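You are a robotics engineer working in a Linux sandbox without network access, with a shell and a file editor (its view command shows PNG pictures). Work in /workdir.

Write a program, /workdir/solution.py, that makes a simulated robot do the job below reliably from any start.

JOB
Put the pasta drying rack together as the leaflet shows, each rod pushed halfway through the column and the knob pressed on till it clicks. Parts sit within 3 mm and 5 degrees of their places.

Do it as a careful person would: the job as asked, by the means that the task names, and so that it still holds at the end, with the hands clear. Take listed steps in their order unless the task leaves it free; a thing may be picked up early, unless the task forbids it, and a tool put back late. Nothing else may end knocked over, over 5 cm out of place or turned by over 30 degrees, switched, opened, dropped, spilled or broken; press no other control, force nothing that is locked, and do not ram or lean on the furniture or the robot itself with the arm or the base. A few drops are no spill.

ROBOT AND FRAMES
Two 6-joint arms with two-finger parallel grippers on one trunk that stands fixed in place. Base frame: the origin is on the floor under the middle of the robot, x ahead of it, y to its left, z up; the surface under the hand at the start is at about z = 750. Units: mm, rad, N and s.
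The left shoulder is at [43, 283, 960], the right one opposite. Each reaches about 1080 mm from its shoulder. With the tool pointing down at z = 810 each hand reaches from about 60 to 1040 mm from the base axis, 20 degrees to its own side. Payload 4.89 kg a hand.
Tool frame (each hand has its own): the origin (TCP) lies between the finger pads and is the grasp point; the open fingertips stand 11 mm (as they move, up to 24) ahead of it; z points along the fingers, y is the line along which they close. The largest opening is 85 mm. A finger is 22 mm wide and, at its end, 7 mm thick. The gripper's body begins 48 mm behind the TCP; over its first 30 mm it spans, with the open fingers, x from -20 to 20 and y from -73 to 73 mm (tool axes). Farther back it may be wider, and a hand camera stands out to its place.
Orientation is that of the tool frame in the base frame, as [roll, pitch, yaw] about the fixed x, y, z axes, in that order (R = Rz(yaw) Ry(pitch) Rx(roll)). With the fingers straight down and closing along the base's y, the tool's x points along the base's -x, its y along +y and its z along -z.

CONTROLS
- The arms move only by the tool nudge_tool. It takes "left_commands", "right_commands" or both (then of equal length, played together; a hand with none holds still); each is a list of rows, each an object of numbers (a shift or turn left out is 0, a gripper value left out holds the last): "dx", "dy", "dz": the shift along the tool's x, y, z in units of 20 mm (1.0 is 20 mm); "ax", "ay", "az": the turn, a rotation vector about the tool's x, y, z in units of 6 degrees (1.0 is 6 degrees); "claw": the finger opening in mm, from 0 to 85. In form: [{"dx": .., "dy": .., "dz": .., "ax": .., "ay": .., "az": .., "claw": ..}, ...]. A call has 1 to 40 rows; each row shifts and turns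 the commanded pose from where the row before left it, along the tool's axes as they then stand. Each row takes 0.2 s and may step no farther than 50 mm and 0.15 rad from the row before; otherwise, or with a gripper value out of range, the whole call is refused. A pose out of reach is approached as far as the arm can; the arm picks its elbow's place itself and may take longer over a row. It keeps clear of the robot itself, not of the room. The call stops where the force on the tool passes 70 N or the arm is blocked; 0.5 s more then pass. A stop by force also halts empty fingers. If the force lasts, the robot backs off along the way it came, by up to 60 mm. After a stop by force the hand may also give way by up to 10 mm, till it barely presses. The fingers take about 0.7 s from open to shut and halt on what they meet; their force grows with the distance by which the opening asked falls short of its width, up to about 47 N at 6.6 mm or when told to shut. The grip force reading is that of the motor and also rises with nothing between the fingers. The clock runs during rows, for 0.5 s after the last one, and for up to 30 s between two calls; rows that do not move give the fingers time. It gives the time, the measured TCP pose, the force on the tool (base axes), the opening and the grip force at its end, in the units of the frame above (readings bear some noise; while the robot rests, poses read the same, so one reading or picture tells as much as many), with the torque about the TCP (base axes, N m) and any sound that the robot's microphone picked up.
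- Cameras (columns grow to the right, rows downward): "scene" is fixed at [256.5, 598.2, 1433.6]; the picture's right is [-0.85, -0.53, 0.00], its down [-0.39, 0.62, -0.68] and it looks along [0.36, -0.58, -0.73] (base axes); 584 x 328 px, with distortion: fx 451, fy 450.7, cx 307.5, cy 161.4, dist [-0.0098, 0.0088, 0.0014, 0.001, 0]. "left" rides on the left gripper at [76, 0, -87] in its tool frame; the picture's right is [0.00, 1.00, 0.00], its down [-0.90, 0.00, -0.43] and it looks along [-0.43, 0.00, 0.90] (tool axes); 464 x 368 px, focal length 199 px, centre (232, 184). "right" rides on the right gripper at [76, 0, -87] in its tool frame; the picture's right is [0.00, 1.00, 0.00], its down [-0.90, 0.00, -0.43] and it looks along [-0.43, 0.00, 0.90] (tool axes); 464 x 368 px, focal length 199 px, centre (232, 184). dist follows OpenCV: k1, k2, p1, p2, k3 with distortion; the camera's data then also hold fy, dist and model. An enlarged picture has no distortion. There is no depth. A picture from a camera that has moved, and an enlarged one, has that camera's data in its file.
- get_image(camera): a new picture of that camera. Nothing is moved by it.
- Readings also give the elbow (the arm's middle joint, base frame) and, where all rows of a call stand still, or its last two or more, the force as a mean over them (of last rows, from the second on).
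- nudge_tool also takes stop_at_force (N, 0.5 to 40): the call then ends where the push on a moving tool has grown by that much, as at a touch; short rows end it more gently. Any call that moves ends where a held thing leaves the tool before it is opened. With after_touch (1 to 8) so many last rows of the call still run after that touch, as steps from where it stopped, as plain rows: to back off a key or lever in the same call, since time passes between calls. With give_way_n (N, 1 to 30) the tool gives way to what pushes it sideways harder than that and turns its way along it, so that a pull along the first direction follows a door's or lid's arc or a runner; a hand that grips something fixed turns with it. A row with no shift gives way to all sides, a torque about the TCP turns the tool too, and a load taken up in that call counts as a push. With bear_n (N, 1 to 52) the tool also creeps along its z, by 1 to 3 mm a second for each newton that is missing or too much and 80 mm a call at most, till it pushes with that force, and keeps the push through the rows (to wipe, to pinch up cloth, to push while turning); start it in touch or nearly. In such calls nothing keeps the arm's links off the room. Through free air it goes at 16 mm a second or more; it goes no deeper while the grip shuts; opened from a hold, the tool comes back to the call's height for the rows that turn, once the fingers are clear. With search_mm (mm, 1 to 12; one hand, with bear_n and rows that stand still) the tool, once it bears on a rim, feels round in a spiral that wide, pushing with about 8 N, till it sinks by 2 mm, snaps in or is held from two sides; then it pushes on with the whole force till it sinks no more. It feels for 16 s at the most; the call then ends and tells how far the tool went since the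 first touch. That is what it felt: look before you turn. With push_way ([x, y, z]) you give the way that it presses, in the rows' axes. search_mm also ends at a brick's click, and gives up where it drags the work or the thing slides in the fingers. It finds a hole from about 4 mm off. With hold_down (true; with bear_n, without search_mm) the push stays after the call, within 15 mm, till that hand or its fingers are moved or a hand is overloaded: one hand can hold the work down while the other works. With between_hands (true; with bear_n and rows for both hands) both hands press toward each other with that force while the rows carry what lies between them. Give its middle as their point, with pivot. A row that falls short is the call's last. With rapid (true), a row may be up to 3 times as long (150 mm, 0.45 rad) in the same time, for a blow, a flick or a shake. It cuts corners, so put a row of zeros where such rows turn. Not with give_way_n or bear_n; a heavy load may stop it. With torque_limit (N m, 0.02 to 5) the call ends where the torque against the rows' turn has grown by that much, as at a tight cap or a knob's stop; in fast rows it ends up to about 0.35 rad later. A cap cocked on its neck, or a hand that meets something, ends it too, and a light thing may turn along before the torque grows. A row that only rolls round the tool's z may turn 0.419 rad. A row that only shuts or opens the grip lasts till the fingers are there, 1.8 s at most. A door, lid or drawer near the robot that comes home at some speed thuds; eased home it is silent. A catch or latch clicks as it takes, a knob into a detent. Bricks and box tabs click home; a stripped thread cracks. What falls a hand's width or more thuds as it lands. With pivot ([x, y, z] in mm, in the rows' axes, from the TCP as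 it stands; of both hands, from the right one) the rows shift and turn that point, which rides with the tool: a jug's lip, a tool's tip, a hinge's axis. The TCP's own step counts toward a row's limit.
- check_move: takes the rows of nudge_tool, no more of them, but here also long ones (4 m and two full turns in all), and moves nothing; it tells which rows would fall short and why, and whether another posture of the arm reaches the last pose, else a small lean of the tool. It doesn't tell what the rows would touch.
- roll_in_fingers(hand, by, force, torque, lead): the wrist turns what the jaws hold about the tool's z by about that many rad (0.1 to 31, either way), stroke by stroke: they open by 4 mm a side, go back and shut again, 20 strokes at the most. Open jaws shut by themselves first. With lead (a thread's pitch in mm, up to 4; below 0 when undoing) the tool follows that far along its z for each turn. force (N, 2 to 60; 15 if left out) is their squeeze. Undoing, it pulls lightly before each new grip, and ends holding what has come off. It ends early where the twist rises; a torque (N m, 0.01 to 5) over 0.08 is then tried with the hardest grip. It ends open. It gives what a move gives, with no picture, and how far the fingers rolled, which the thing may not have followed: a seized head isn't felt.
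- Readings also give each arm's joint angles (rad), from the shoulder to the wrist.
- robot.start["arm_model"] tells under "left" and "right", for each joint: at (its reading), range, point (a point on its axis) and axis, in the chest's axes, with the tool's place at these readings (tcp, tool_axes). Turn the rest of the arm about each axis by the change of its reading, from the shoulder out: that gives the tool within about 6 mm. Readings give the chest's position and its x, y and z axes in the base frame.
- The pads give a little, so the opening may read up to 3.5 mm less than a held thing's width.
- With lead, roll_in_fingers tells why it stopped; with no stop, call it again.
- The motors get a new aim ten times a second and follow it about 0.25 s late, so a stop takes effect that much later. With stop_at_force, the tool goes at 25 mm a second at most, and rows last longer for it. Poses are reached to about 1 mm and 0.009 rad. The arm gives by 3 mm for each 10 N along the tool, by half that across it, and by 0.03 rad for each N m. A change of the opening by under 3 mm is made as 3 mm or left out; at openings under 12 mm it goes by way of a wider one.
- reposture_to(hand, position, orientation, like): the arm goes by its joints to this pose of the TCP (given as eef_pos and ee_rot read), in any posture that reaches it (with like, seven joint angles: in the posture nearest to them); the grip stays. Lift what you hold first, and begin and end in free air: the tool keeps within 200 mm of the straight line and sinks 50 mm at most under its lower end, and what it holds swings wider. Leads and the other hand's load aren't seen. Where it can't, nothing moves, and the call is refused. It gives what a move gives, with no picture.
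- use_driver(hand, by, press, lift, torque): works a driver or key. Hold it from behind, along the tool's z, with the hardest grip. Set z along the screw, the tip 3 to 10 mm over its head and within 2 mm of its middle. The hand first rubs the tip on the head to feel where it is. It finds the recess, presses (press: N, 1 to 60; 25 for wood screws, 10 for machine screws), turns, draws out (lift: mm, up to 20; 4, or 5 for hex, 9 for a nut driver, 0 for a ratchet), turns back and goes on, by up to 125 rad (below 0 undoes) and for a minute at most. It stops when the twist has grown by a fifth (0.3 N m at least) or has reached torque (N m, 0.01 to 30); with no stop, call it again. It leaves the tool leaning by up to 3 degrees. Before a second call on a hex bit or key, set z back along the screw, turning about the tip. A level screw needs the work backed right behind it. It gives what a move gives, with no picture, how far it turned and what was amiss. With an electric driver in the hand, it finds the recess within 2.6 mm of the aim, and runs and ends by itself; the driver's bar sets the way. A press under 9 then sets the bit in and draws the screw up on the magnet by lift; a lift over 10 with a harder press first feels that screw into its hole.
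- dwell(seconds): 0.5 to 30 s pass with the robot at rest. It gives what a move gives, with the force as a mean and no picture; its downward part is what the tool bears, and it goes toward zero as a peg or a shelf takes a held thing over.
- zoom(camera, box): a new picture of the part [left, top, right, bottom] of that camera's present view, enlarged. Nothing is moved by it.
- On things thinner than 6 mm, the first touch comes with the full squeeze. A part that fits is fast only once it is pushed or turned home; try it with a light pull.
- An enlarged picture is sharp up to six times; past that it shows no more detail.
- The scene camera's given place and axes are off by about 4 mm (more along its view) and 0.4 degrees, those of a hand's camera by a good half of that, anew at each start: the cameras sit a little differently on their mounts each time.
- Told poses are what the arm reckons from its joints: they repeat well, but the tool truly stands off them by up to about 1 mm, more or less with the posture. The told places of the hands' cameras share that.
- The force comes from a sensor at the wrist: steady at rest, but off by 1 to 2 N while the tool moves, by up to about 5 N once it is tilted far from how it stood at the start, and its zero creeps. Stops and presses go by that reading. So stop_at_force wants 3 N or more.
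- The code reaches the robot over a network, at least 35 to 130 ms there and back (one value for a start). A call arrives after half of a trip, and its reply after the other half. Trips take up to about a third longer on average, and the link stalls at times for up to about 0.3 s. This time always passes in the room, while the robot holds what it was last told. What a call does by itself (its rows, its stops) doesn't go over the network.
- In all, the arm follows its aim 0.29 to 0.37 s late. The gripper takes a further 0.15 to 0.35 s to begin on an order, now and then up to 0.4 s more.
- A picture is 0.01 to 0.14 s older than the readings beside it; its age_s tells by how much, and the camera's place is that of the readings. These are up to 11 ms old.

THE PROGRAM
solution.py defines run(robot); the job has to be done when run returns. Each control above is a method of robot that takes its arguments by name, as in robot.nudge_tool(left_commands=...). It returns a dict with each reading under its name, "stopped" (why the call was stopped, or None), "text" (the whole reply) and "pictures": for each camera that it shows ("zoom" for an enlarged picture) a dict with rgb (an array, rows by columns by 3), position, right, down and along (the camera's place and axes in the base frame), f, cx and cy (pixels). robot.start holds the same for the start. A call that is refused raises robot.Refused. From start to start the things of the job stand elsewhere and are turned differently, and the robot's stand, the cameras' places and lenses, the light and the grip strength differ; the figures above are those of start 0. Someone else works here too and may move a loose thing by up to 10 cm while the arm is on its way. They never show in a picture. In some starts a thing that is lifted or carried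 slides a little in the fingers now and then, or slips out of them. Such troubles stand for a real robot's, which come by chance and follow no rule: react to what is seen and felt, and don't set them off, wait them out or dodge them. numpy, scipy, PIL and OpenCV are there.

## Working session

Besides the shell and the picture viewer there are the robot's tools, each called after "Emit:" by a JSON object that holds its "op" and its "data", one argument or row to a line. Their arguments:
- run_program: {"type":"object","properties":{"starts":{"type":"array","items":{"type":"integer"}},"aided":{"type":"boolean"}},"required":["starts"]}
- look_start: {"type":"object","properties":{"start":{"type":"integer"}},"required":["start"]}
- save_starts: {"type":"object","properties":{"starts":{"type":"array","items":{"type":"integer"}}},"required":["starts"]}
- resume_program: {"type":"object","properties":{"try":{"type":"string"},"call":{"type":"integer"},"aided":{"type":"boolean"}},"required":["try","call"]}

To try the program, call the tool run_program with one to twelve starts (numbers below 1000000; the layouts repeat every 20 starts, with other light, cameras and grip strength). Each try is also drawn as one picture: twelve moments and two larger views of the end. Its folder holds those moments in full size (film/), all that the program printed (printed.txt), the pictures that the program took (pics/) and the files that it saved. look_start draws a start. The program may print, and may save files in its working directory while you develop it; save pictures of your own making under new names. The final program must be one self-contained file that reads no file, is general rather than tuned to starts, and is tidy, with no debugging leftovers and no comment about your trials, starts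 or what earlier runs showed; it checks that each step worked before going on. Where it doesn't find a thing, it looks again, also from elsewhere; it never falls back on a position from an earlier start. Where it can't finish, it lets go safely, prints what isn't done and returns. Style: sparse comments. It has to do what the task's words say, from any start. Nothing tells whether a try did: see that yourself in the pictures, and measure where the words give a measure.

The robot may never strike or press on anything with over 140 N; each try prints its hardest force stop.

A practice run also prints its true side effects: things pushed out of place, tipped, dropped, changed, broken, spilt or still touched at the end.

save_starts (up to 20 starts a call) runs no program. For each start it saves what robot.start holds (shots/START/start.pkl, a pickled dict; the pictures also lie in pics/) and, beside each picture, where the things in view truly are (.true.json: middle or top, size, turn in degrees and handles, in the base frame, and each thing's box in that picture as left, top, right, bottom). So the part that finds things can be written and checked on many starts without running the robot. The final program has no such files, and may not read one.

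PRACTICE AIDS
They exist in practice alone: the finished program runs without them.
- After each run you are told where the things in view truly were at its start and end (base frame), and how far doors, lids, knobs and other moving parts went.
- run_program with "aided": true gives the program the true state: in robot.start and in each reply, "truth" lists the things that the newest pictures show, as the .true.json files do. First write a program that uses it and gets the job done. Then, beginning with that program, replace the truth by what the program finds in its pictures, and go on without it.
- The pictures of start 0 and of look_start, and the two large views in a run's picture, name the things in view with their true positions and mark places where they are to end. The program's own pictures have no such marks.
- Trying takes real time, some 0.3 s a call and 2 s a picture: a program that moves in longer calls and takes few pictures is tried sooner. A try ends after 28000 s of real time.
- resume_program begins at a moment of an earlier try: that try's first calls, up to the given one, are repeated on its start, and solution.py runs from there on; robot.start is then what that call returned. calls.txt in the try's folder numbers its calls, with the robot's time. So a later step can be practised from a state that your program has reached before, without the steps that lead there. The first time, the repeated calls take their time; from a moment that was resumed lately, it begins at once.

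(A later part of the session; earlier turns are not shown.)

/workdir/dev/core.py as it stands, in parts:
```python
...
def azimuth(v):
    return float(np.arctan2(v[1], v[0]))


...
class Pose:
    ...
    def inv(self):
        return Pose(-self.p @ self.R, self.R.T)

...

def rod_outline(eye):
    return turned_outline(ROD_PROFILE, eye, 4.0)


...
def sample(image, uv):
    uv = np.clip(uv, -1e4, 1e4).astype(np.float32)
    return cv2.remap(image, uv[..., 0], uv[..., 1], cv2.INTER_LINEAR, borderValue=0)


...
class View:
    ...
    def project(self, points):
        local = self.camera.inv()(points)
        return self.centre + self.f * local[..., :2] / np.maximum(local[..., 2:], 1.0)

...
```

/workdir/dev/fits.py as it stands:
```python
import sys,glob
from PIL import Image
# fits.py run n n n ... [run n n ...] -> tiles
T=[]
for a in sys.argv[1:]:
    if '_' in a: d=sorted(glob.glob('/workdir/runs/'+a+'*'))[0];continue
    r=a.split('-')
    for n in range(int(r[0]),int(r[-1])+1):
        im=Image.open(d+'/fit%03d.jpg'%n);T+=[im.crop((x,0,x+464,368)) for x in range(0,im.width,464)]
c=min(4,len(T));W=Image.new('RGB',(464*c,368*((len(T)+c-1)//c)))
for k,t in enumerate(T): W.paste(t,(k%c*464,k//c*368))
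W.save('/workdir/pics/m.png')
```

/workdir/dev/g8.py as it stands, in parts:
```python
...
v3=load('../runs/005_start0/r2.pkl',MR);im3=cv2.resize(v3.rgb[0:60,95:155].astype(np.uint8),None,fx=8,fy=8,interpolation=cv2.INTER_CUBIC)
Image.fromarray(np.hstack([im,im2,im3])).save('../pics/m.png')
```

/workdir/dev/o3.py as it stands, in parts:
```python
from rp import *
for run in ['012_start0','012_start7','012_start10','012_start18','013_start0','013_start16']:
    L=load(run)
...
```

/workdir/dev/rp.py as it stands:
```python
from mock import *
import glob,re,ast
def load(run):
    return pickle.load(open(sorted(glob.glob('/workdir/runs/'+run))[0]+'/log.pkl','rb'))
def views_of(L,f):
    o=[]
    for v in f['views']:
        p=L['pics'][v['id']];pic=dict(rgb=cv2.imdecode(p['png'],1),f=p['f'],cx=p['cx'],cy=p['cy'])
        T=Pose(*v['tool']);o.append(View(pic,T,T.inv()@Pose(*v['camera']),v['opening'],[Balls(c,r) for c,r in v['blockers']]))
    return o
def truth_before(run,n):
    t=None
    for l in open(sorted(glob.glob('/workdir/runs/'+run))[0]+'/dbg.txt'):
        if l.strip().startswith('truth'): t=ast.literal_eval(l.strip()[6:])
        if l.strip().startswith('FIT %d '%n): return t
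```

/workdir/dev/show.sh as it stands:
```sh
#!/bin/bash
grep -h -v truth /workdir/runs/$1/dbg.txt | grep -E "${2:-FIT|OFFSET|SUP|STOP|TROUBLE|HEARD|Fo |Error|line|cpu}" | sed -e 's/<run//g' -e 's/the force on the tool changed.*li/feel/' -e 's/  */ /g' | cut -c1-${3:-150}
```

```bash
cd /workdir/dev && ./show.sh 014_start4 | grep -v -E "study_rod|measure_held<ins|study_col|calib" | cut -c1-125 | head -150; cat ../runs/014_start4/printed.txt
```

```text
 FIT 3 study_foot<locate<find_rack foot q=1.00 d [-1.1 3.5 0. 0. -0. -0.1] at [563. 117.2 774. ] z [0.0, 0.0, 1.0]
 FIT 8 take<insert_column<stand_column column q=0.92 d [ 0.8 -0.1 0.7 0. 0.7 -0. ] at [474.4 312.4 784.8] z [0.997, 0.078, -0
 SUP take<insert_column<stand_column column q=0.82
 FIT 10 insert_column<stand_column<attempt foot q=0.96 d [-1.7 0. 0. 0. 0. -0.2] at [564.5 116.5 774. ] z [-0.0, 0.0, 1.0]
29 t=60 L slide<insert_column<stand_column n=18 [565.3, 121.9, 866.4] F [-1.0, -2.2, -0.2] w 33.1 STOP stopped in row 14 (lef
 FIT 11 seated<inspect<stand_column column q=0.85 d [ 0.1 -1.2 -1. -0.3 0.1 0.4] at [564.1 118. 773. ] z [-0.003, -0.005, 1.0
 FIT 12 study_knob<locate<ready_knob knob q=0.97 d [-0. 0.1 0.1 -0. -0. -0.1] at [559.3 389.3 777.4] z [-0.0, 0.0, 1.0]
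 FIT 14 take<fetch_rod<_fetch_rod rod q=0.78 d [ 1.1 -0.5 1.6 -0. 0.5 0.1] at [ 624.3 -161.5 774.8] z [0.999, 0.037, -0.008]
 SUP take<fetch_rod<_fetch_rod rod q=0.57
53 t=109 R slide<set_down<_fetch_rod n=10 [577.8, -462.1, 776.1] F [1.2, 1.0, -0.6] w 9.6 STOP stopped in row 6 (right hand):
 FIT 16 take<fetch_rod<_fetch_rod rod q=0.98 d [-0.4 -0.3 -0.2 -0. -0.2 -0.1] at [ 629.8 -321.1 774.2] z [0.999, 0.035, 0.004
 SUP take<fetch_rod<_fetch_rod rod q=0.95
 FIT 17 steady<with_pinch<insert_rod column q=0.88 d [ 0.6 -0.4 -0.3 -0. 0. 0. ] at [563.4 117.5 773.7] z [-0.0, 0.0, 1.0]
 FIT 20 insert_rod<thread_rod<attempt column q=0.93 d [ 0.1 0.9 -1.5 -0.4 -0. 0. ] at [564.4 115.3 774.1] z [0.0, -0.0, 1.0]
 FIT 21 measure<inspect<centre_rod rod q=0.86 d [-1. -0.6 0.4 -0.5 0.1 -0. ] at [564. 114.7 913. ] z [-0.179, -0.984, 0.002]
 FIT 22 rod_offset<_rod_offset<measure column q=0.74 d [-0.1 -0.9 -1.3 -0.2 0.1 -0. ] at [564.2 117.6 772.7] z [-0.003, -0.00
 FIT 23 rod_offset<_rod_offset<measure rod q=0.68 d [ 0. -0. 0.4 -0.5 0.4 -0. ] at [563.4 114.8 912.7] z [-0.179, -0.984, 0.0
 OFFSET 1 2.5 true 3.0 measure<inspect<centre_rod
 FIT 24 shift_rod<centre_rod<thread_rod rod q=0.70 d [-0.5 -0.9 0.7 -0.2 -0.3 0. ] at [564.1 113.6 913.5] z [-0.174, -0.985, 
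 FIT 25 measure<inspect<centre_rod rod q=0.81 d [-0.9 -0.2 -0.5 -0.1 -0.2 -0. ] at [564. 117.3 913.1] z [-0.173, -0.985, -0.0
 FIT 26 rod_offset<_rod_offset<measure column q=0.76 d [-0. -1.3 -1.3 -0.2 0. -0.1] at [564.3 118. 772.7] z [-0.002, -0.003, 
 FIT 27 rod_offset<_rod_offset<measure rod q=0.73 d [-0.1 0.5 0.5 -0.2 0.2 -0. ] at [563.5 117.5 912.6] z [-0.175, -0.985, 0.
 OFFSET 1 -0.0 true 0.2 measure<inspect<centre_rod
 FIT 29 take<fetch_rod<_fetch_rod rod q=0.96 d [-0.6 -0.2 -0.2 -0. -0.1 0. ] at [ 624.9 -201.4 773.6] z [0.999, 0.036, 0.002]
 SUP take<fetch_rod<_fetch_rod rod q=0.93
 FIT 32 insert_rod<thread_rod<attempt column q=0.95 d [ 0. 1.6 -0.9 -0.5 0. 0. ] at [565.5 116.6 774. ] z [0.0, 0.0, 1.0]
 FIT 33 measure<inspect<centre_rod rod q=0.71 d [-0.3 -1. 3.6 -0.3 -0.2 0. ] at [566.3 113. 933.7] z [0.34, -0.94, -0.003]
 FIT 34 rod_offset<_rod_offset<measure column q=0.78 d [ 1.3 -1.3 0.2 -0.9 -0.2 -0. ] at [563.1 118.6 774.2] z [-0.004, -0.01
 FIT 35 rod_offset<_rod_offset<measure rod q=0.73 d [-0.1 -1.1 0.2 -0.4 0.8 -0. ] at [565.1 112.1 934.1] z [0.339, -0.941, 0.
 OFFSET 2 5.0 true 5.4 measure<inspect<centre_rod
 FIT 36 shift_rod<centre_rod<thread_rod rod q=0.96 d [-0. -2.2 0.9 -0. -0.2 0. ] at [567.8 112.1 934. ] z [0.344, -0.939, -0.
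 FIT 37 measure<inspect<centre_rod rod q=0.67 d [-0.3 -1.2 -1. -0.5 0.1 -0. ] at [564.6 118.2 933.7] z [0.336, -0.942, 0.001]
 FIT 38 rod_offset<_rod_offset<measure column q=0.79 d [ 0.8 -1.2 0.2 -0.9 -0.1 0. ] at [563.5 118.3 774.2] z [-0.006, -0.015
 FIT 39 rod_offset<_rod_offset<measure rod q=0.78 d [-0.2 -1.2 -0.4 -0.6 1.1 -0. ] at [563.3 117.4 934. ] z [0.335, -0.942, 0
 OFFSET 2 -0.9 true 0.0 measure<inspect<centre_rod
 FIT 41 take<fetch_rod<_fetch_rod rod q=0.80 d [ 0.3 -0.6 1.3 -0. 0. 0. ] at [ 625.8 -241. 774.9] z [0.999, 0.035, -0.001]
 SUP take<fetch_rod<_fetch_rod rod q=0.95
 FIT 44 insert_rod<thread_rod<attempt column q=0.90 d [-0.1 2.3 -0.7 -0.5 0. 0. ] at [565.8 118.2 773.9] z [0.0, 0.0, 1.0]
 FIT 45 measure<inspect<centre_rod rod q=0.67 d [ 0.9 0.4 2.7 0.1 -0.9 -0. ] at [566.1 114.5 954.8] z [0.77, -0.638, -0.016]
 FIT 46 rod_offset<_rod_offset<measure column q=0.79 d [ 1. -1.9 0.2 -0.6 -0.4 -0.1] at [563.7 119. 774.2] z [0.002, -0.012, 
 FIT 47 rod_offset<_rod_offset<measure rod q=0.62 d [ 0.7 1.5 -1.1 -0.3 0.2 0. ] at [564.8 114.3 954.9] z [0.763, -0.646, -0.
 OFFSET 3 1.6 true 0.6 measure<inspect<centre_rod
 FIT 48 shift_rod<centre_rod<thread_rod rod q=0.95 d [-0.3 -1.1 -0.7 -0.4 -0.1 0. ] at [565.1 117.2 953.7] z [0.764, -0.646, 
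 FIT 49 measure<inspect<centre_rod rod q=0.62 d [ 1.3 0.5 3.8 0.2 -1.1 -0. ] at [566.8 113.7 955.3] z [0.77, -0.637, -0.019]
 FIT 50 rod_offset<_rod_offset<measure column q=0.80 d [ 0.7 -2.1 0. -0.6 -0.4 -0.1] at [564. 119.1 774. ] z [0.001, -0.012, 
 FIT 51 rod_offset<_rod_offset<measure rod q=0.55 d [ 1. 1.4 -1.3 -0.2 -0.1 0. ] at [565.6 113.8 955. ] z [0.765, -0.644, -0.
 OFFSET 3 2.3 true 0.0 measure<inspect<centre_rod
 FIT 52 shift_rod<centre_rod<thread_rod rod q=0.92 d [-0.2 -1.5 -1.9 -0.6 -0.1 0. ] at [565. 117.7 953.8] z [0.762, -0.648, -
 FIT 53 measure<inspect<centre_rod rod q=0.67 d [ 1.7 0.9 4.4 0.6 -1.4 -0. ] at [566.7 113.2 955.7] z [0.775, -0.632, -0.025]
 FIT 54 rod_offset<_rod_offset<measure column q=0.78 d [ 0.8 -1.7 -0.2 -0.5 -0.4 -0.1] at [563.8 118.7 773.8] z [0.002, -0.01
 FIT 55 rod_offset<_rod_offset<measure rod q=0.62 d [ 1.5 1.5 -1.4 0.3 -0.5 0. ] at [565.7 113.5 955.3] z [0.771, -0.637, -0.
 OFFSET 3 2.4 true -2.8 measure<inspect<centre_rod
 FIT 56 shift_rod<centre_rod<thread_rod rod q=0.78 d [ 0.1 -1.6 -3.8 -0.5 0. -0. ] at [563.7 119.1 954.1] z [0.763, -0.647, 0
 FIT 57 measure<inspect<centre_rod rod q=0.64 d [ 0.3 -0.5 -5.2 -0.7 -0.2 -0. ] at [560.5 120.2 954.3] z [0.76, -0.65, -0.004
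 FIT 58 rod_offset<_rod_offset<measure column q=0.78 d [ 0.8 -1.7 0. -0.6 -0.4 -0. ] at [563.7 118.8 774. ] z [0.001, -0.012,
 FIT 59 rod_offset<_rod_offset<measure rod q=0.80 d [ 0.5 0.7 -0.4 -1.2 0.8 0. ] at [559.7 119.2 954.6] z [0.754, -0.656, 0.0
 OFFSET 3 -5.4 true -4.2 measure<inspect<centre_rod
 FIT 60 shift_rod<centre_rod<thread_rod rod q=0.90 d [-0.3 -1.5 1.5 -0.4 -0.2 0. ] at [561.7 120.5 953.7] z [0.764, -0.646, -
 FIT 61 measure<inspect<centre_rod rod q=0.74 d [ 1.3 0.2 4.4 0.2 -0.9 -0. ] at [566.8 114. 955.3] z [0.771, -0.637, -0.016]
 FIT 62 rod_offset<_rod_offset<measure column q=0.78 d [ 1.6 -1.6 0.2 -0.6 -0.4 -0. ] at [563. 119. 774.2] z [0.002, -0.012, 
 FIT 63 rod_offset<_rod_offset<measure rod q=0.57 d [ 1. 0.7 -1.1 -0.5 0.2 0. ] at [565.3 114.3 955.1] z [0.762, -0.647, -0.0
 OFFSET 3 2.6 true 0.8 measure<inspect<centre_rod
 FIT 64 shift_rod<centre_rod<thread_rod rod q=0.97 d [-0.4 -2.1 -1.3 -0.6 -0.1 0. ] at [566. 117.7 953.6] z [0.761, -0.648, -
 TROUBLE ('rod 3 does not stay halfway',) centre_rod<thread_rod<attempt
 FIT 65 measure<inspect<centre_rod rod q=0.76 d [ 2.1 0.1 4. 0.6 -1.2 -0. ] at [567.2 113.9 956. ] z [0.775, -0.632, -0.021]
 FIT 66 rod_offset<_rod_offset<measure column q=0.80 d [ 1.2 -2.3 0.5 -0.6 -0.4 -0. ] at [563.6 119.4 774.5] z [0.002, -0.012
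 FIT 67 rod_offset<_rod_offset<measure rod q=0.62 d [ 1.3 1.1 -1. 0.1 -0.2 0. ] at [566. 114.2 955.7] z [0.769, -0.639, -0.01
 OFFSET 3 2.9 true -0.6 measure<inspect<centre_rod
 FIT 68 steady<with_pinch<shift_rod column q=0.77 d [ 0.4 -2.2 -0.4 -0. -0. 0. ] at [564.3 119. 773.6] z [-0.0, -0.0, 1.0]
 FIT 69 shift_rod<centre_rod<thread_rod rod q=0.87 d [-0.3 -2.8 -3.5 -0.3 -0.1 0. ] at [565. 119.4 953.7] z [0.765, -0.645, -
 FIT 70 measure<inspect<centre_rod rod q=0.64 d [-0.8 -3. -4.1 -0.2 -0.3 -0. ] at [562.5 121.9 953.2] z [0.766, -0.643, -0.00
 FIT 71 rod_offset<_rod_offset<measure column q=0.81 d [ 1.2 -2.2 0.3 -0.6 -0.1 -0. ] at [563.6 119.4 774.3] z [-0.002, -0.01
 FIT 72 rod_offset<_rod_offset<measure rod q=0.85 d [-1.8 -2.4 1. -0.1 -0. 0. ] at [562.3 121.5 952.5] z [0.768, -0.641, -0.0
 OFFSET 3 -3.2 true -3.5 measure<inspect<centre_rod
 FIT 73 shift_rod<centre_rod<thread_rod rod q=0.87 d [-0.3 -2.5 -0.9 -0. -0.1 -0. ] at [562.2 121.4 953.7] z [0.768, -0.641, 
 FIT 74 measure<inspect<centre_rod rod q=0.71 d [ 2. 0.3 5.8 1. -1. -0. ] at [567.7 113.2 956. ] z [0.779, -0.627, -0.017]
 FIT 75 rod_offset<_rod_offset<measure column q=0.95 d [ 0.4 -1.8 -0.1 -0.1 -0.3 -0.3] at [564.1 118.7 773.9] z [0.003, -0.00
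 FIT 76 rod_offset<_rod_offset<measure rod q=0.71 d [ 0.4 0.9 -7. -0.4 0.7 -0. ] at [563. 118.3 954.4] z [0.761, -0.649, 0.00
 OFFSET 3 -2.0 true -0.6 measure<inspect<centre_rod
 FIT 77 shift_rod<centre_rod<thread_rod rod q=0.94 d [-0.3 -2.5 0.6 0.3 -0.2 -0. ] at [564.2 119.7 953.7] z [0.771, -0.636, -
 FIT 78 measure<inspect<centre_rod rod q=0.90 d [ 0.8 -1.1 -0.2 -0.2 -0.1 0. ] at [564.1 118.1 954.8] z [0.767, -0.642, -0.00
 FIT 79 rod_offset<_rod_offset<measure column q=0.93 d [ 1.8 -2.1 0.3 -0.5 -0.4 -0.1] at [563. 119.5 774.3] z [0.003, -0.011,
 FIT 80 rod_offset<_rod_offset<measure rod q=0.82 d [ 0.1 -0.2 0.1 -0. 0.6 -0. ] at [563.5 118. 954.4] z [0.767, -0.642, 0.00
 OFFSET 3 -0.3 true 0.8 measure<inspect<centre_rod
 FIT 82 take<fetch_rod<_fetch_rod rod q=0.98 d [ 0.3 -1. 1.1 -0. 0.2 0. ] at [ 627.3 -280.9 774.6] z [0.999, 0.036, -0.003]
 SUP take<fetch_rod<_fetch_rod rod q=0.95
 FIT 83 steady<with_pinch<insert_rod column q=0.86 d [ 1. -1.4 -0.1 0. 0. -0.1] at [563.4 118.6 773.9] z [-0.0, 0.0, 1.0]
 FIT 86 insert_rod<thread_rod<attempt column q=0.85 d [-2. -0.6 1.4 0.3 -0. 0. ] at [565.3 117.3 772. ] z [-0.0, -0.0, 1.0]
 FIT 87 measure<inspect<centre_rod rod q=0.43 d [ 0.7 -0.3 -5. 0.8 0.9 0. ] at [559.7 117.8 974.7] z [0.988, -0.156, 0.017]
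 FIT 88 rod_offset<_rod_offset<measure column q=0.82 d [ 0.2 -1.4 -0.1 -0.4 0. 0. ] at [564.1 118.3 773.9] z [-0.003, -0.007,
 FIT 89 rod_offset<_rod_offset<measure rod q=0.29 d [-2.7 2.7 6.2 -1.3 -0.7 0. ] at [565.1 113.9 971.1] z [0.981, -0.192, -0.
 OFFSET 4 None true -68.9 measure<inspect<centre_rod
 FIT 90 measure<inspect<centre_rod rod q=0.22 d [ 0.9 0.3 -32.7 0.9 0.6 -0. ] at [527.4 122.8 974.9] z [0.988, -0.155, 0.01]
 FIT 91 rod_offset<_rod_offset<measure column q=0.74 d [ 0.5 -1.3 0.1 -0.1 -0.2 0. ] at [563.8 118.3 774.1] z [0.003, -0.004,
 FIT 92 rod_offset<_rod_offset<measure rod q=0.18 d [ 0.5 0.3 -10.2 1.5 0.2 -0. ] at [550.2 119.7 974.6] z [0.989, -0.145, 0.
 OFFSET 4 None true -68.9 measure<inspect<centre_rod
 FIT 93 measure<inspect<centre_rod rod q=0.89 d [ 0.8 -0.1 -34.6 0.9 0.6 -0. ] at [525.6 123.5 974.7] z [0.988, -0.155, 0.011
 FIT 94 rod_offset<_rod_offset<measure column q=0.85 d [ 0.5 -1.6 -0.1 -0.3 -0. -0. ] at [563.9 118.6 773.9] z [-0.002, -0.00
 FIT 95 rod_offset<_rod_offset<measure rod q=0.76 d [ 0.3 0.6 1.4 0.8 0.7 -0. ] at [526.7 123.6 974.2] z [0.987, -0.157, 0.01
 OFFSET 4 -37.2 true -68.9 measure<inspect<centre_rod
 FIT 96 shift_rod<centre_rod<thread_rod rod q=0.17 d [-0.5 -0.5 -1.5 -0.2 0.3 -0. ] at [525.7 124. 973.5] z [0.985, -0.173, 0
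325 t=630 R slide<shift_rod<centre_rod n=10 [441.5, 138.5, 987.2] F [-13.2, 1.9, 4.2] w 9.6 Fo [8.0, -2.1, -1.2] 
 FIT 97 measure<inspect<centre_rod rod q=0.93 d [ -0.3 0. -30.9 0.3 1.9 -0. ] at [534.6 121.9 973.7] z [0.986, -0.164, 0.033]
 FIT 98 rod_offset<_rod_offset<measure column q=0.68 d [-0.2 -1.8 0.3 -0.2 -0.4 0.1] at [564.7 118.4 774.3] z [0.005, -0.007,
 FIT 99 rod_offset<_rod_offset<measure rod q=0.94 d [-0.6 1. -2.1 -0.2 2.5 -0. ] at [534.4 121.5 973.9] z [0.985, -0.171, 0.0
 OFFSET 4 -31.8 true -30.2 measure<inspect<centre_rod
 FIT 100 shift_rod<centre_rod<thread_rod rod q=0.97 d [-0.3 -0. -0.1 0.3 0.1 0. ] at [532.3 122.3 973.7] z [0.986, -0.165, 0.
 FIT 101 measure<inspect<centre_rod rod q=0.89 d [0.9 0. 1.5 0.4 0.2 0. ] at [565.3 116.6 974.9] z [0.987, -0.164, 0.004]
 FIT 102 rod_offset<_rod_offset<measure column q=0.68 d [ 0.3 -1.5 0.4 -0.2 -0.5 0.1] at [564.1 118.4 774.4] z [0.006, -0.007
 FIT 103 rod_offset<_rod_offset<measure rod q=0.93 d [ 0.2 0.4 -1.7 0. 0.8 -0. ] at [565.2 116.7 974.6] z [0.986, -0.168, 0.0
 OFFSET 4 -0.3 true 0.0 measure<inspect<centre_rod
 FIT 105 take<fetch_rod<_fetch_rod rod q=0.96 d [ 0.4 -0.3 0.6 -0. 0.1 0.1] at [ 630.5 -360.5 774.3] z [0.999, 0.034, -0.002]
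 SUP take<fetch_rod<_fetch_rod rod q=0.97
 FIT 108 insert_rod<thread_rod<attempt column q=0.84 d [-1.3 0.5 1.1 1.3 -0. 0. ] at [565. 116.8 772.7] z [0.0, -0.0, 1.0]
 FIT 109 measure<inspect<centre_rod rod q=0.88 d [ 0. -0.8 -0.1 1.6 -0.2 0. ] at [564.1 117.9 994. ] z [0.928, 0.372, -0.003]
 FIT 110 rod_offset<_rod_offset<measure column q=0.82 d [ 0.3 -2.1 0.1 -0.2 -0.3 0.1] at [564.3 118.9 774.1] z [0.002, -0.005
 FIT 111 rod_offset<_rod_offset<measure rod q=0.93 d [ 0.1 0.3 -1.1 1.7 -0.3 0. ] at [564.6 117.4 994.3] z [0.928, 0.373, -0.
 OFFSET 5 -0.3 true -1.3 measure<inspect<centre_rod
 FIT 113 take<fetch_rod<_fetch_rod rod q=0.99 d [ 0.6 0.5 0.9 0. 0.1 -0. ] at [ 642. -459.7 755. ] z [0.999, 0.037, -0.002]
 SUP take<fetch_rod<_fetch_rod rod q=0.97
 FIT 116 insert_rod<thread_rod<attempt column q=0.66 d [-0.9 0.8 -0.9 0.8 0. 0. ] at [563.8 115.6 773.1] z [-0.0, -0.0, 1.0]
 FIT 117 measure<inspect<centre_rod rod q=0.71 d [-1. -0.6 4.3 0.5 -0.6 -0. ] at [ 565.5 119.8 1013. ] z [0.633, 0.774, -0.01
 FIT 118 rod_offset<_rod_offset<measure column q=0.56 d [-0.4 -2.1 -0.8 -0.4 0.5 0. ] at [565. 118.6 773.2] z [-0.011, -0.003
 FIT 119 rod_offset<_rod_offset<measure rod q=0.76 d [-0.3 1. 0.1 0.3 -1.1 -0. ] at [ 565.5 120. 1012.9] z [0.635, 0.772, -0.
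 OFFSET 6 3.1 true 1.4 measure<inspect<centre_rod
 FIT 120 shift_rod<centre_rod<thread_rod rod q=0.59 d [-0.1 1. 1.9 0.8 0. 0. ] at [ 567.7 120.1 1013.9] z [0.629, 0.777, 0.0]
 FIT 121 measure<inspect<centre_rod rod q=0.71 d [-1.1 -0.4 0.3 0.4 -0.7 -0. ] at [ 563.6 117.4 1012.9] z [0.635, 0.772, -0.0
 FIT 122 rod_offset<_rod_offset<measure column q=0.61 d [ 0.4 -2.1 -1.2 -0.3 0.1 0.1] at [564.2 118.9 772.8] z [-0.003, -0.00
 FIT 123 rod_offset<_rod_offset<measure rod q=0.79 d [-0.4 0.7 -0.8 0.3 -0.7 -0. ] at [ 563.7 117. 1012.5] z [0.634, 0.773, -
 OFFSET 6 -0.8 true -2.2 measure<inspect<centre_rod
 FIT 124 study_knob<locate<ready_knob knob q=0.99 d [-0.1 0.1 0.2 -0. -0. -0.1] at [558.9 389.1 777.5] z [-0.0, 0.0, 1.0]
 FIT 125 take<mount_knob<fit_knob knob q=0.99 d [-0.3 -0.1 1. 0. 0. -0. ] at [559. 389.4 778.4] z [-0.0, 0.0, 1.0]
 SUP take<mount_knob<fit_knob knob q=1.00
 FIT 126 measure_held<mount_knob<fit_knob knob q=0.90 d [-2.1 -0.6 3.4 0.1 1.5 0. ] at [ 546.3 101.3 1078.3] z [-0.017, -0.02
 FIT 127 mount_knob<fit_knob<attempt column q=0.83 d [-0.1 -2.1 -0.2 0. -0. 0. ] at [564.7 118.7 773.8] z [0.0, 0.0, 1.0]
431 t=841 L slide<mount_knob<fit_knob n=15 [566.3, 119.7, 1065.1] F [-0.9, -0.3, 0.3] w 31.6 STOP stopped in row 13 (left han
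 FIT 128 seated<inspect<fit_knob knob q=0.74 d [-1.2 -2.8 0.8 -1.6 0.5 -0. ] at [ 566. 118.9 1053.8] z [-0.02, -0.021, 1.0]
 FIT 129 push_knob<fit_knob<attempt knob q=1.00 d [-0.4 -2.2 0.5 0. 0. -0. ] at [ 565. 118.7 1053.5] z [0.0, 0.0, 1.0]
442 t=869 L slide<push_knob<fit_knob n=10 [565.5, 118.5, 1092.6] F [-0.3, -0.2, 0.6] w 0.0 STOP stopped in row 8 (left hand):
446 t=875 L slide<press_home<_press_home n=4 [565.1, 118.6, 1091.2] F [0.3, 0.5, 23.2] w 0.0 HEARD snap
 FIT 130 rod_offset<_rod_offset<check_rods column q=0.55 d [-0.4 -1.7 0.5 0.9 -0.1 0. ] at [564.8 118.3 774.5] z [0.008, 0.01
 FIT 131 rod_offset<_rod_offset<check_rods rod q=0.89 d [-0.3 1.5 2. 0.7 -0.1 0. ] at [564.1 118.3 914.3] z [-0.158, -0.987, 
 OFFSET 1 2.0 true 1.2 check_rods<attempt
 FIT 132 rod_offset<_rod_offset<check_rods column q=0.55 d [-0.4 -1.7 0.5 0.9 -0.1 0. ] at [564.8 118.3 774.5] z [0.008, 0.01
 FIT 133 rod_offset<_rod_offset<check_rods rod q=0.89 d [-1.1 2. 2. 1.2 -0.1 0. ] at [564.7 118.5 933.4] z [0.364, -0.931, 0.
 OFFSET 2 1.2 true 0.0 check_rods<attempt
 FIT 134 rod_offset<_rod_offset<check_rods column q=0.55 d [-0.4 -1.7 0.5 0.9 -0.1 0. ] at [564.8 118.3 774.5] z [0.008, 0.01
 FIT 135 rod_offset<_rod_offset<check_rods rod q=0.70 d [-1.8 2.2 -0.1 0.9 0.9 0. ] at [564.5 119.1 952.7] z [0.778, -0.628, 
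 OFFSET 3 -0.4 true 0.6 check_rods<attempt
 FIT 136 rod_offset<_rod_offset<check_rods column q=0.55 d [-0.4 -1.7 0.5 0.9 -0.1 0. ] at [564.8 118.3 774.5] z [0.008, 0.01
```

```bash
cd /workdir/dev && python3 fits.py 014_start4 23 39 53 55 76 87 90 93 95 119 130 131
```

```text
(no output)
```

View /workdir/pics/m.png

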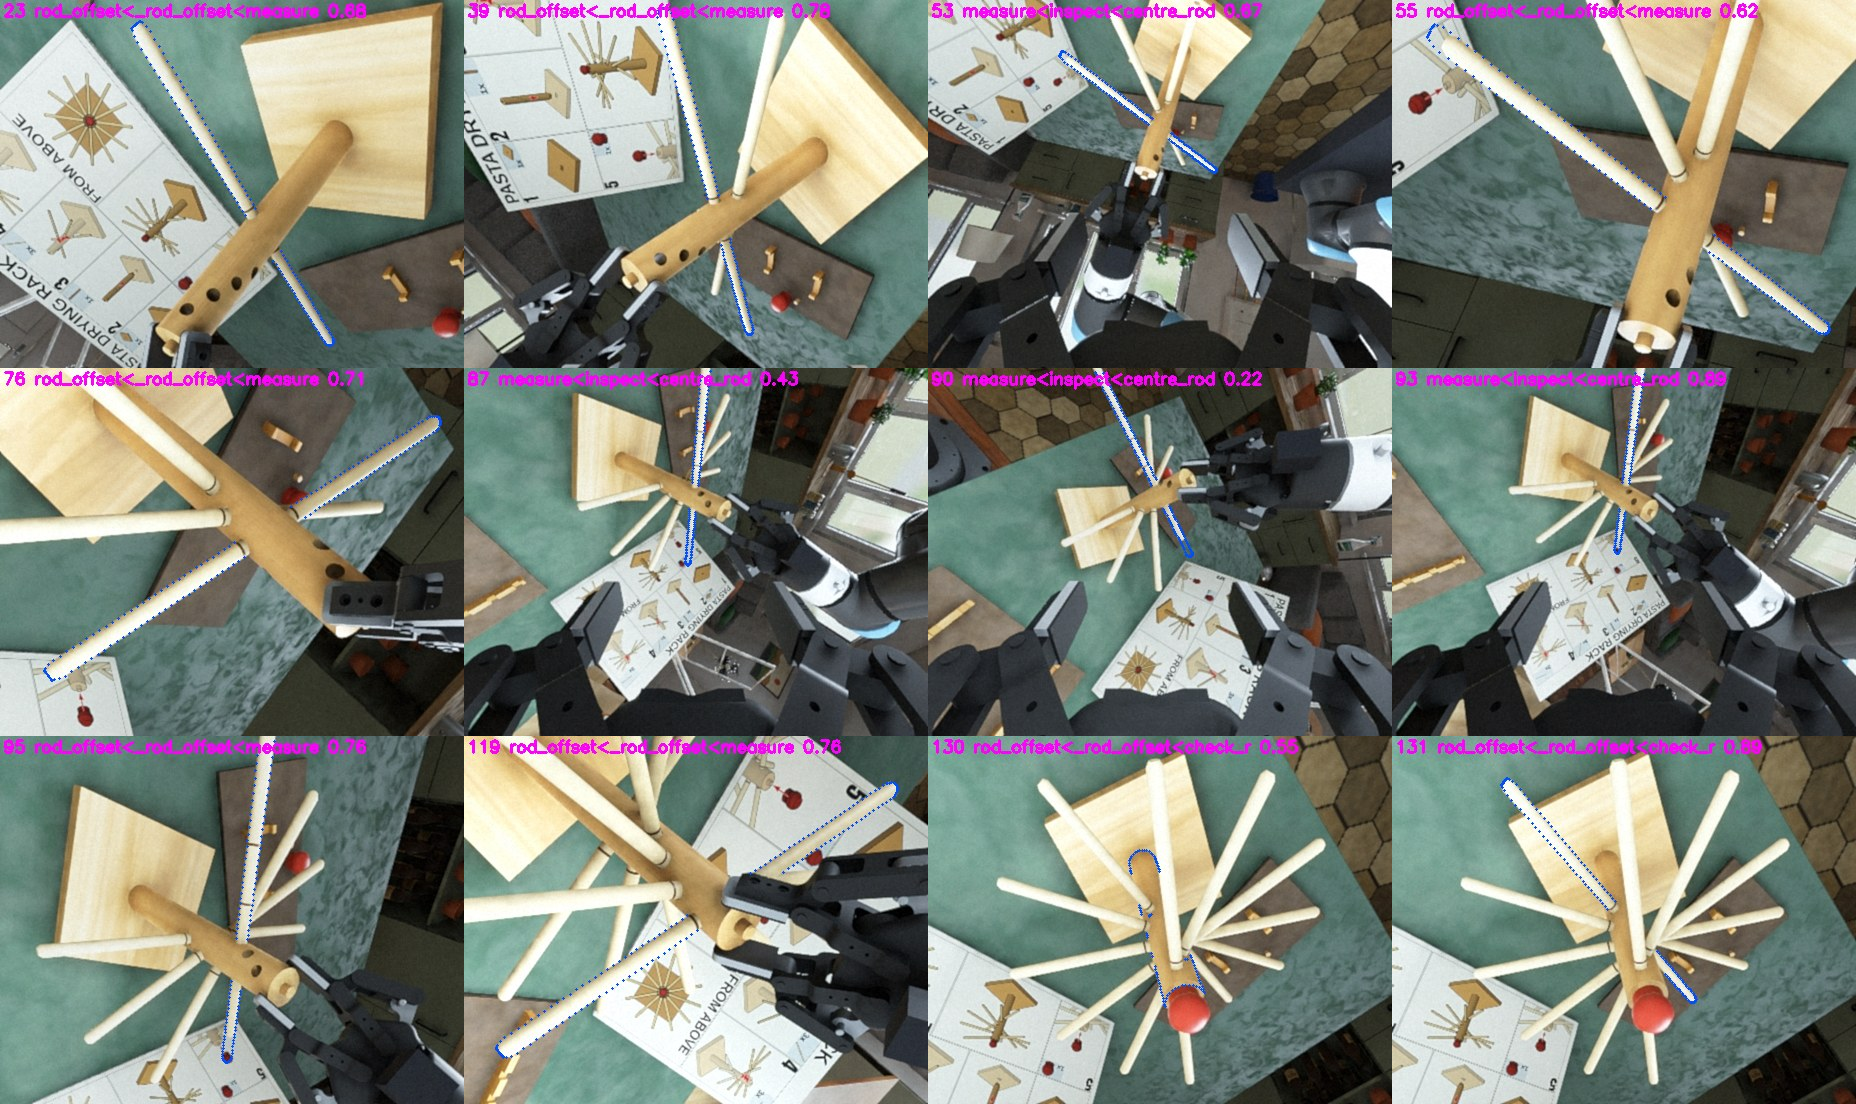

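```bash
cd /workdir/dev && cat > o4.py <<'E'
from rp import *
from PIL import Image
rows=[]
def unroll(v,rod):
    a=azimuth(rod.inv()(v.camera.p))+np.linspace(-1.3,1.3,36);t=np.arange(-45,45.01,.2)
    P=np.stack(np.broadcast_arrays(5*np.cos(a)[:,None],5*np.sin(a)[:,None],t[None]),-1)
    return np.pad(sample(v.rgb,v.project(rod(P))),((0,3),(0,6),(0,0)))
for run,pat,st in [('014_start4','rod_offset',1),('014_start4','study_rod',1),('013_start0','study_rod',1),('013_start16','study_rod',1),('012_start10','study_rod',1),('012_start18','study_rod',1),('013_start0','thread_rod',1)]:
    L=load(run)
    for f in [f for f in L['fits'] if f['where'].startswith(pat) and f['outline']=='rod_outline'][::st]:
        im=np.ascontiguousarray(unroll(views_of(L,f)[-1],Pose(*f['got'])).astype(np.uint8));cv2.putText(im,'%s %d'%(run[9:],f['n']),(2,14),0,.4,(255,0,255));rows.append(im)
while len(rows)%3: rows.append(0*rows[0])
n=len(rows)//3
Image.fromarray(np.hstack([np.vstack(rows[i*n:i*n+n]) for i in range(3)])).save('../pics/m.png')
E
python3 o4.py
```

```text
(no output)
```

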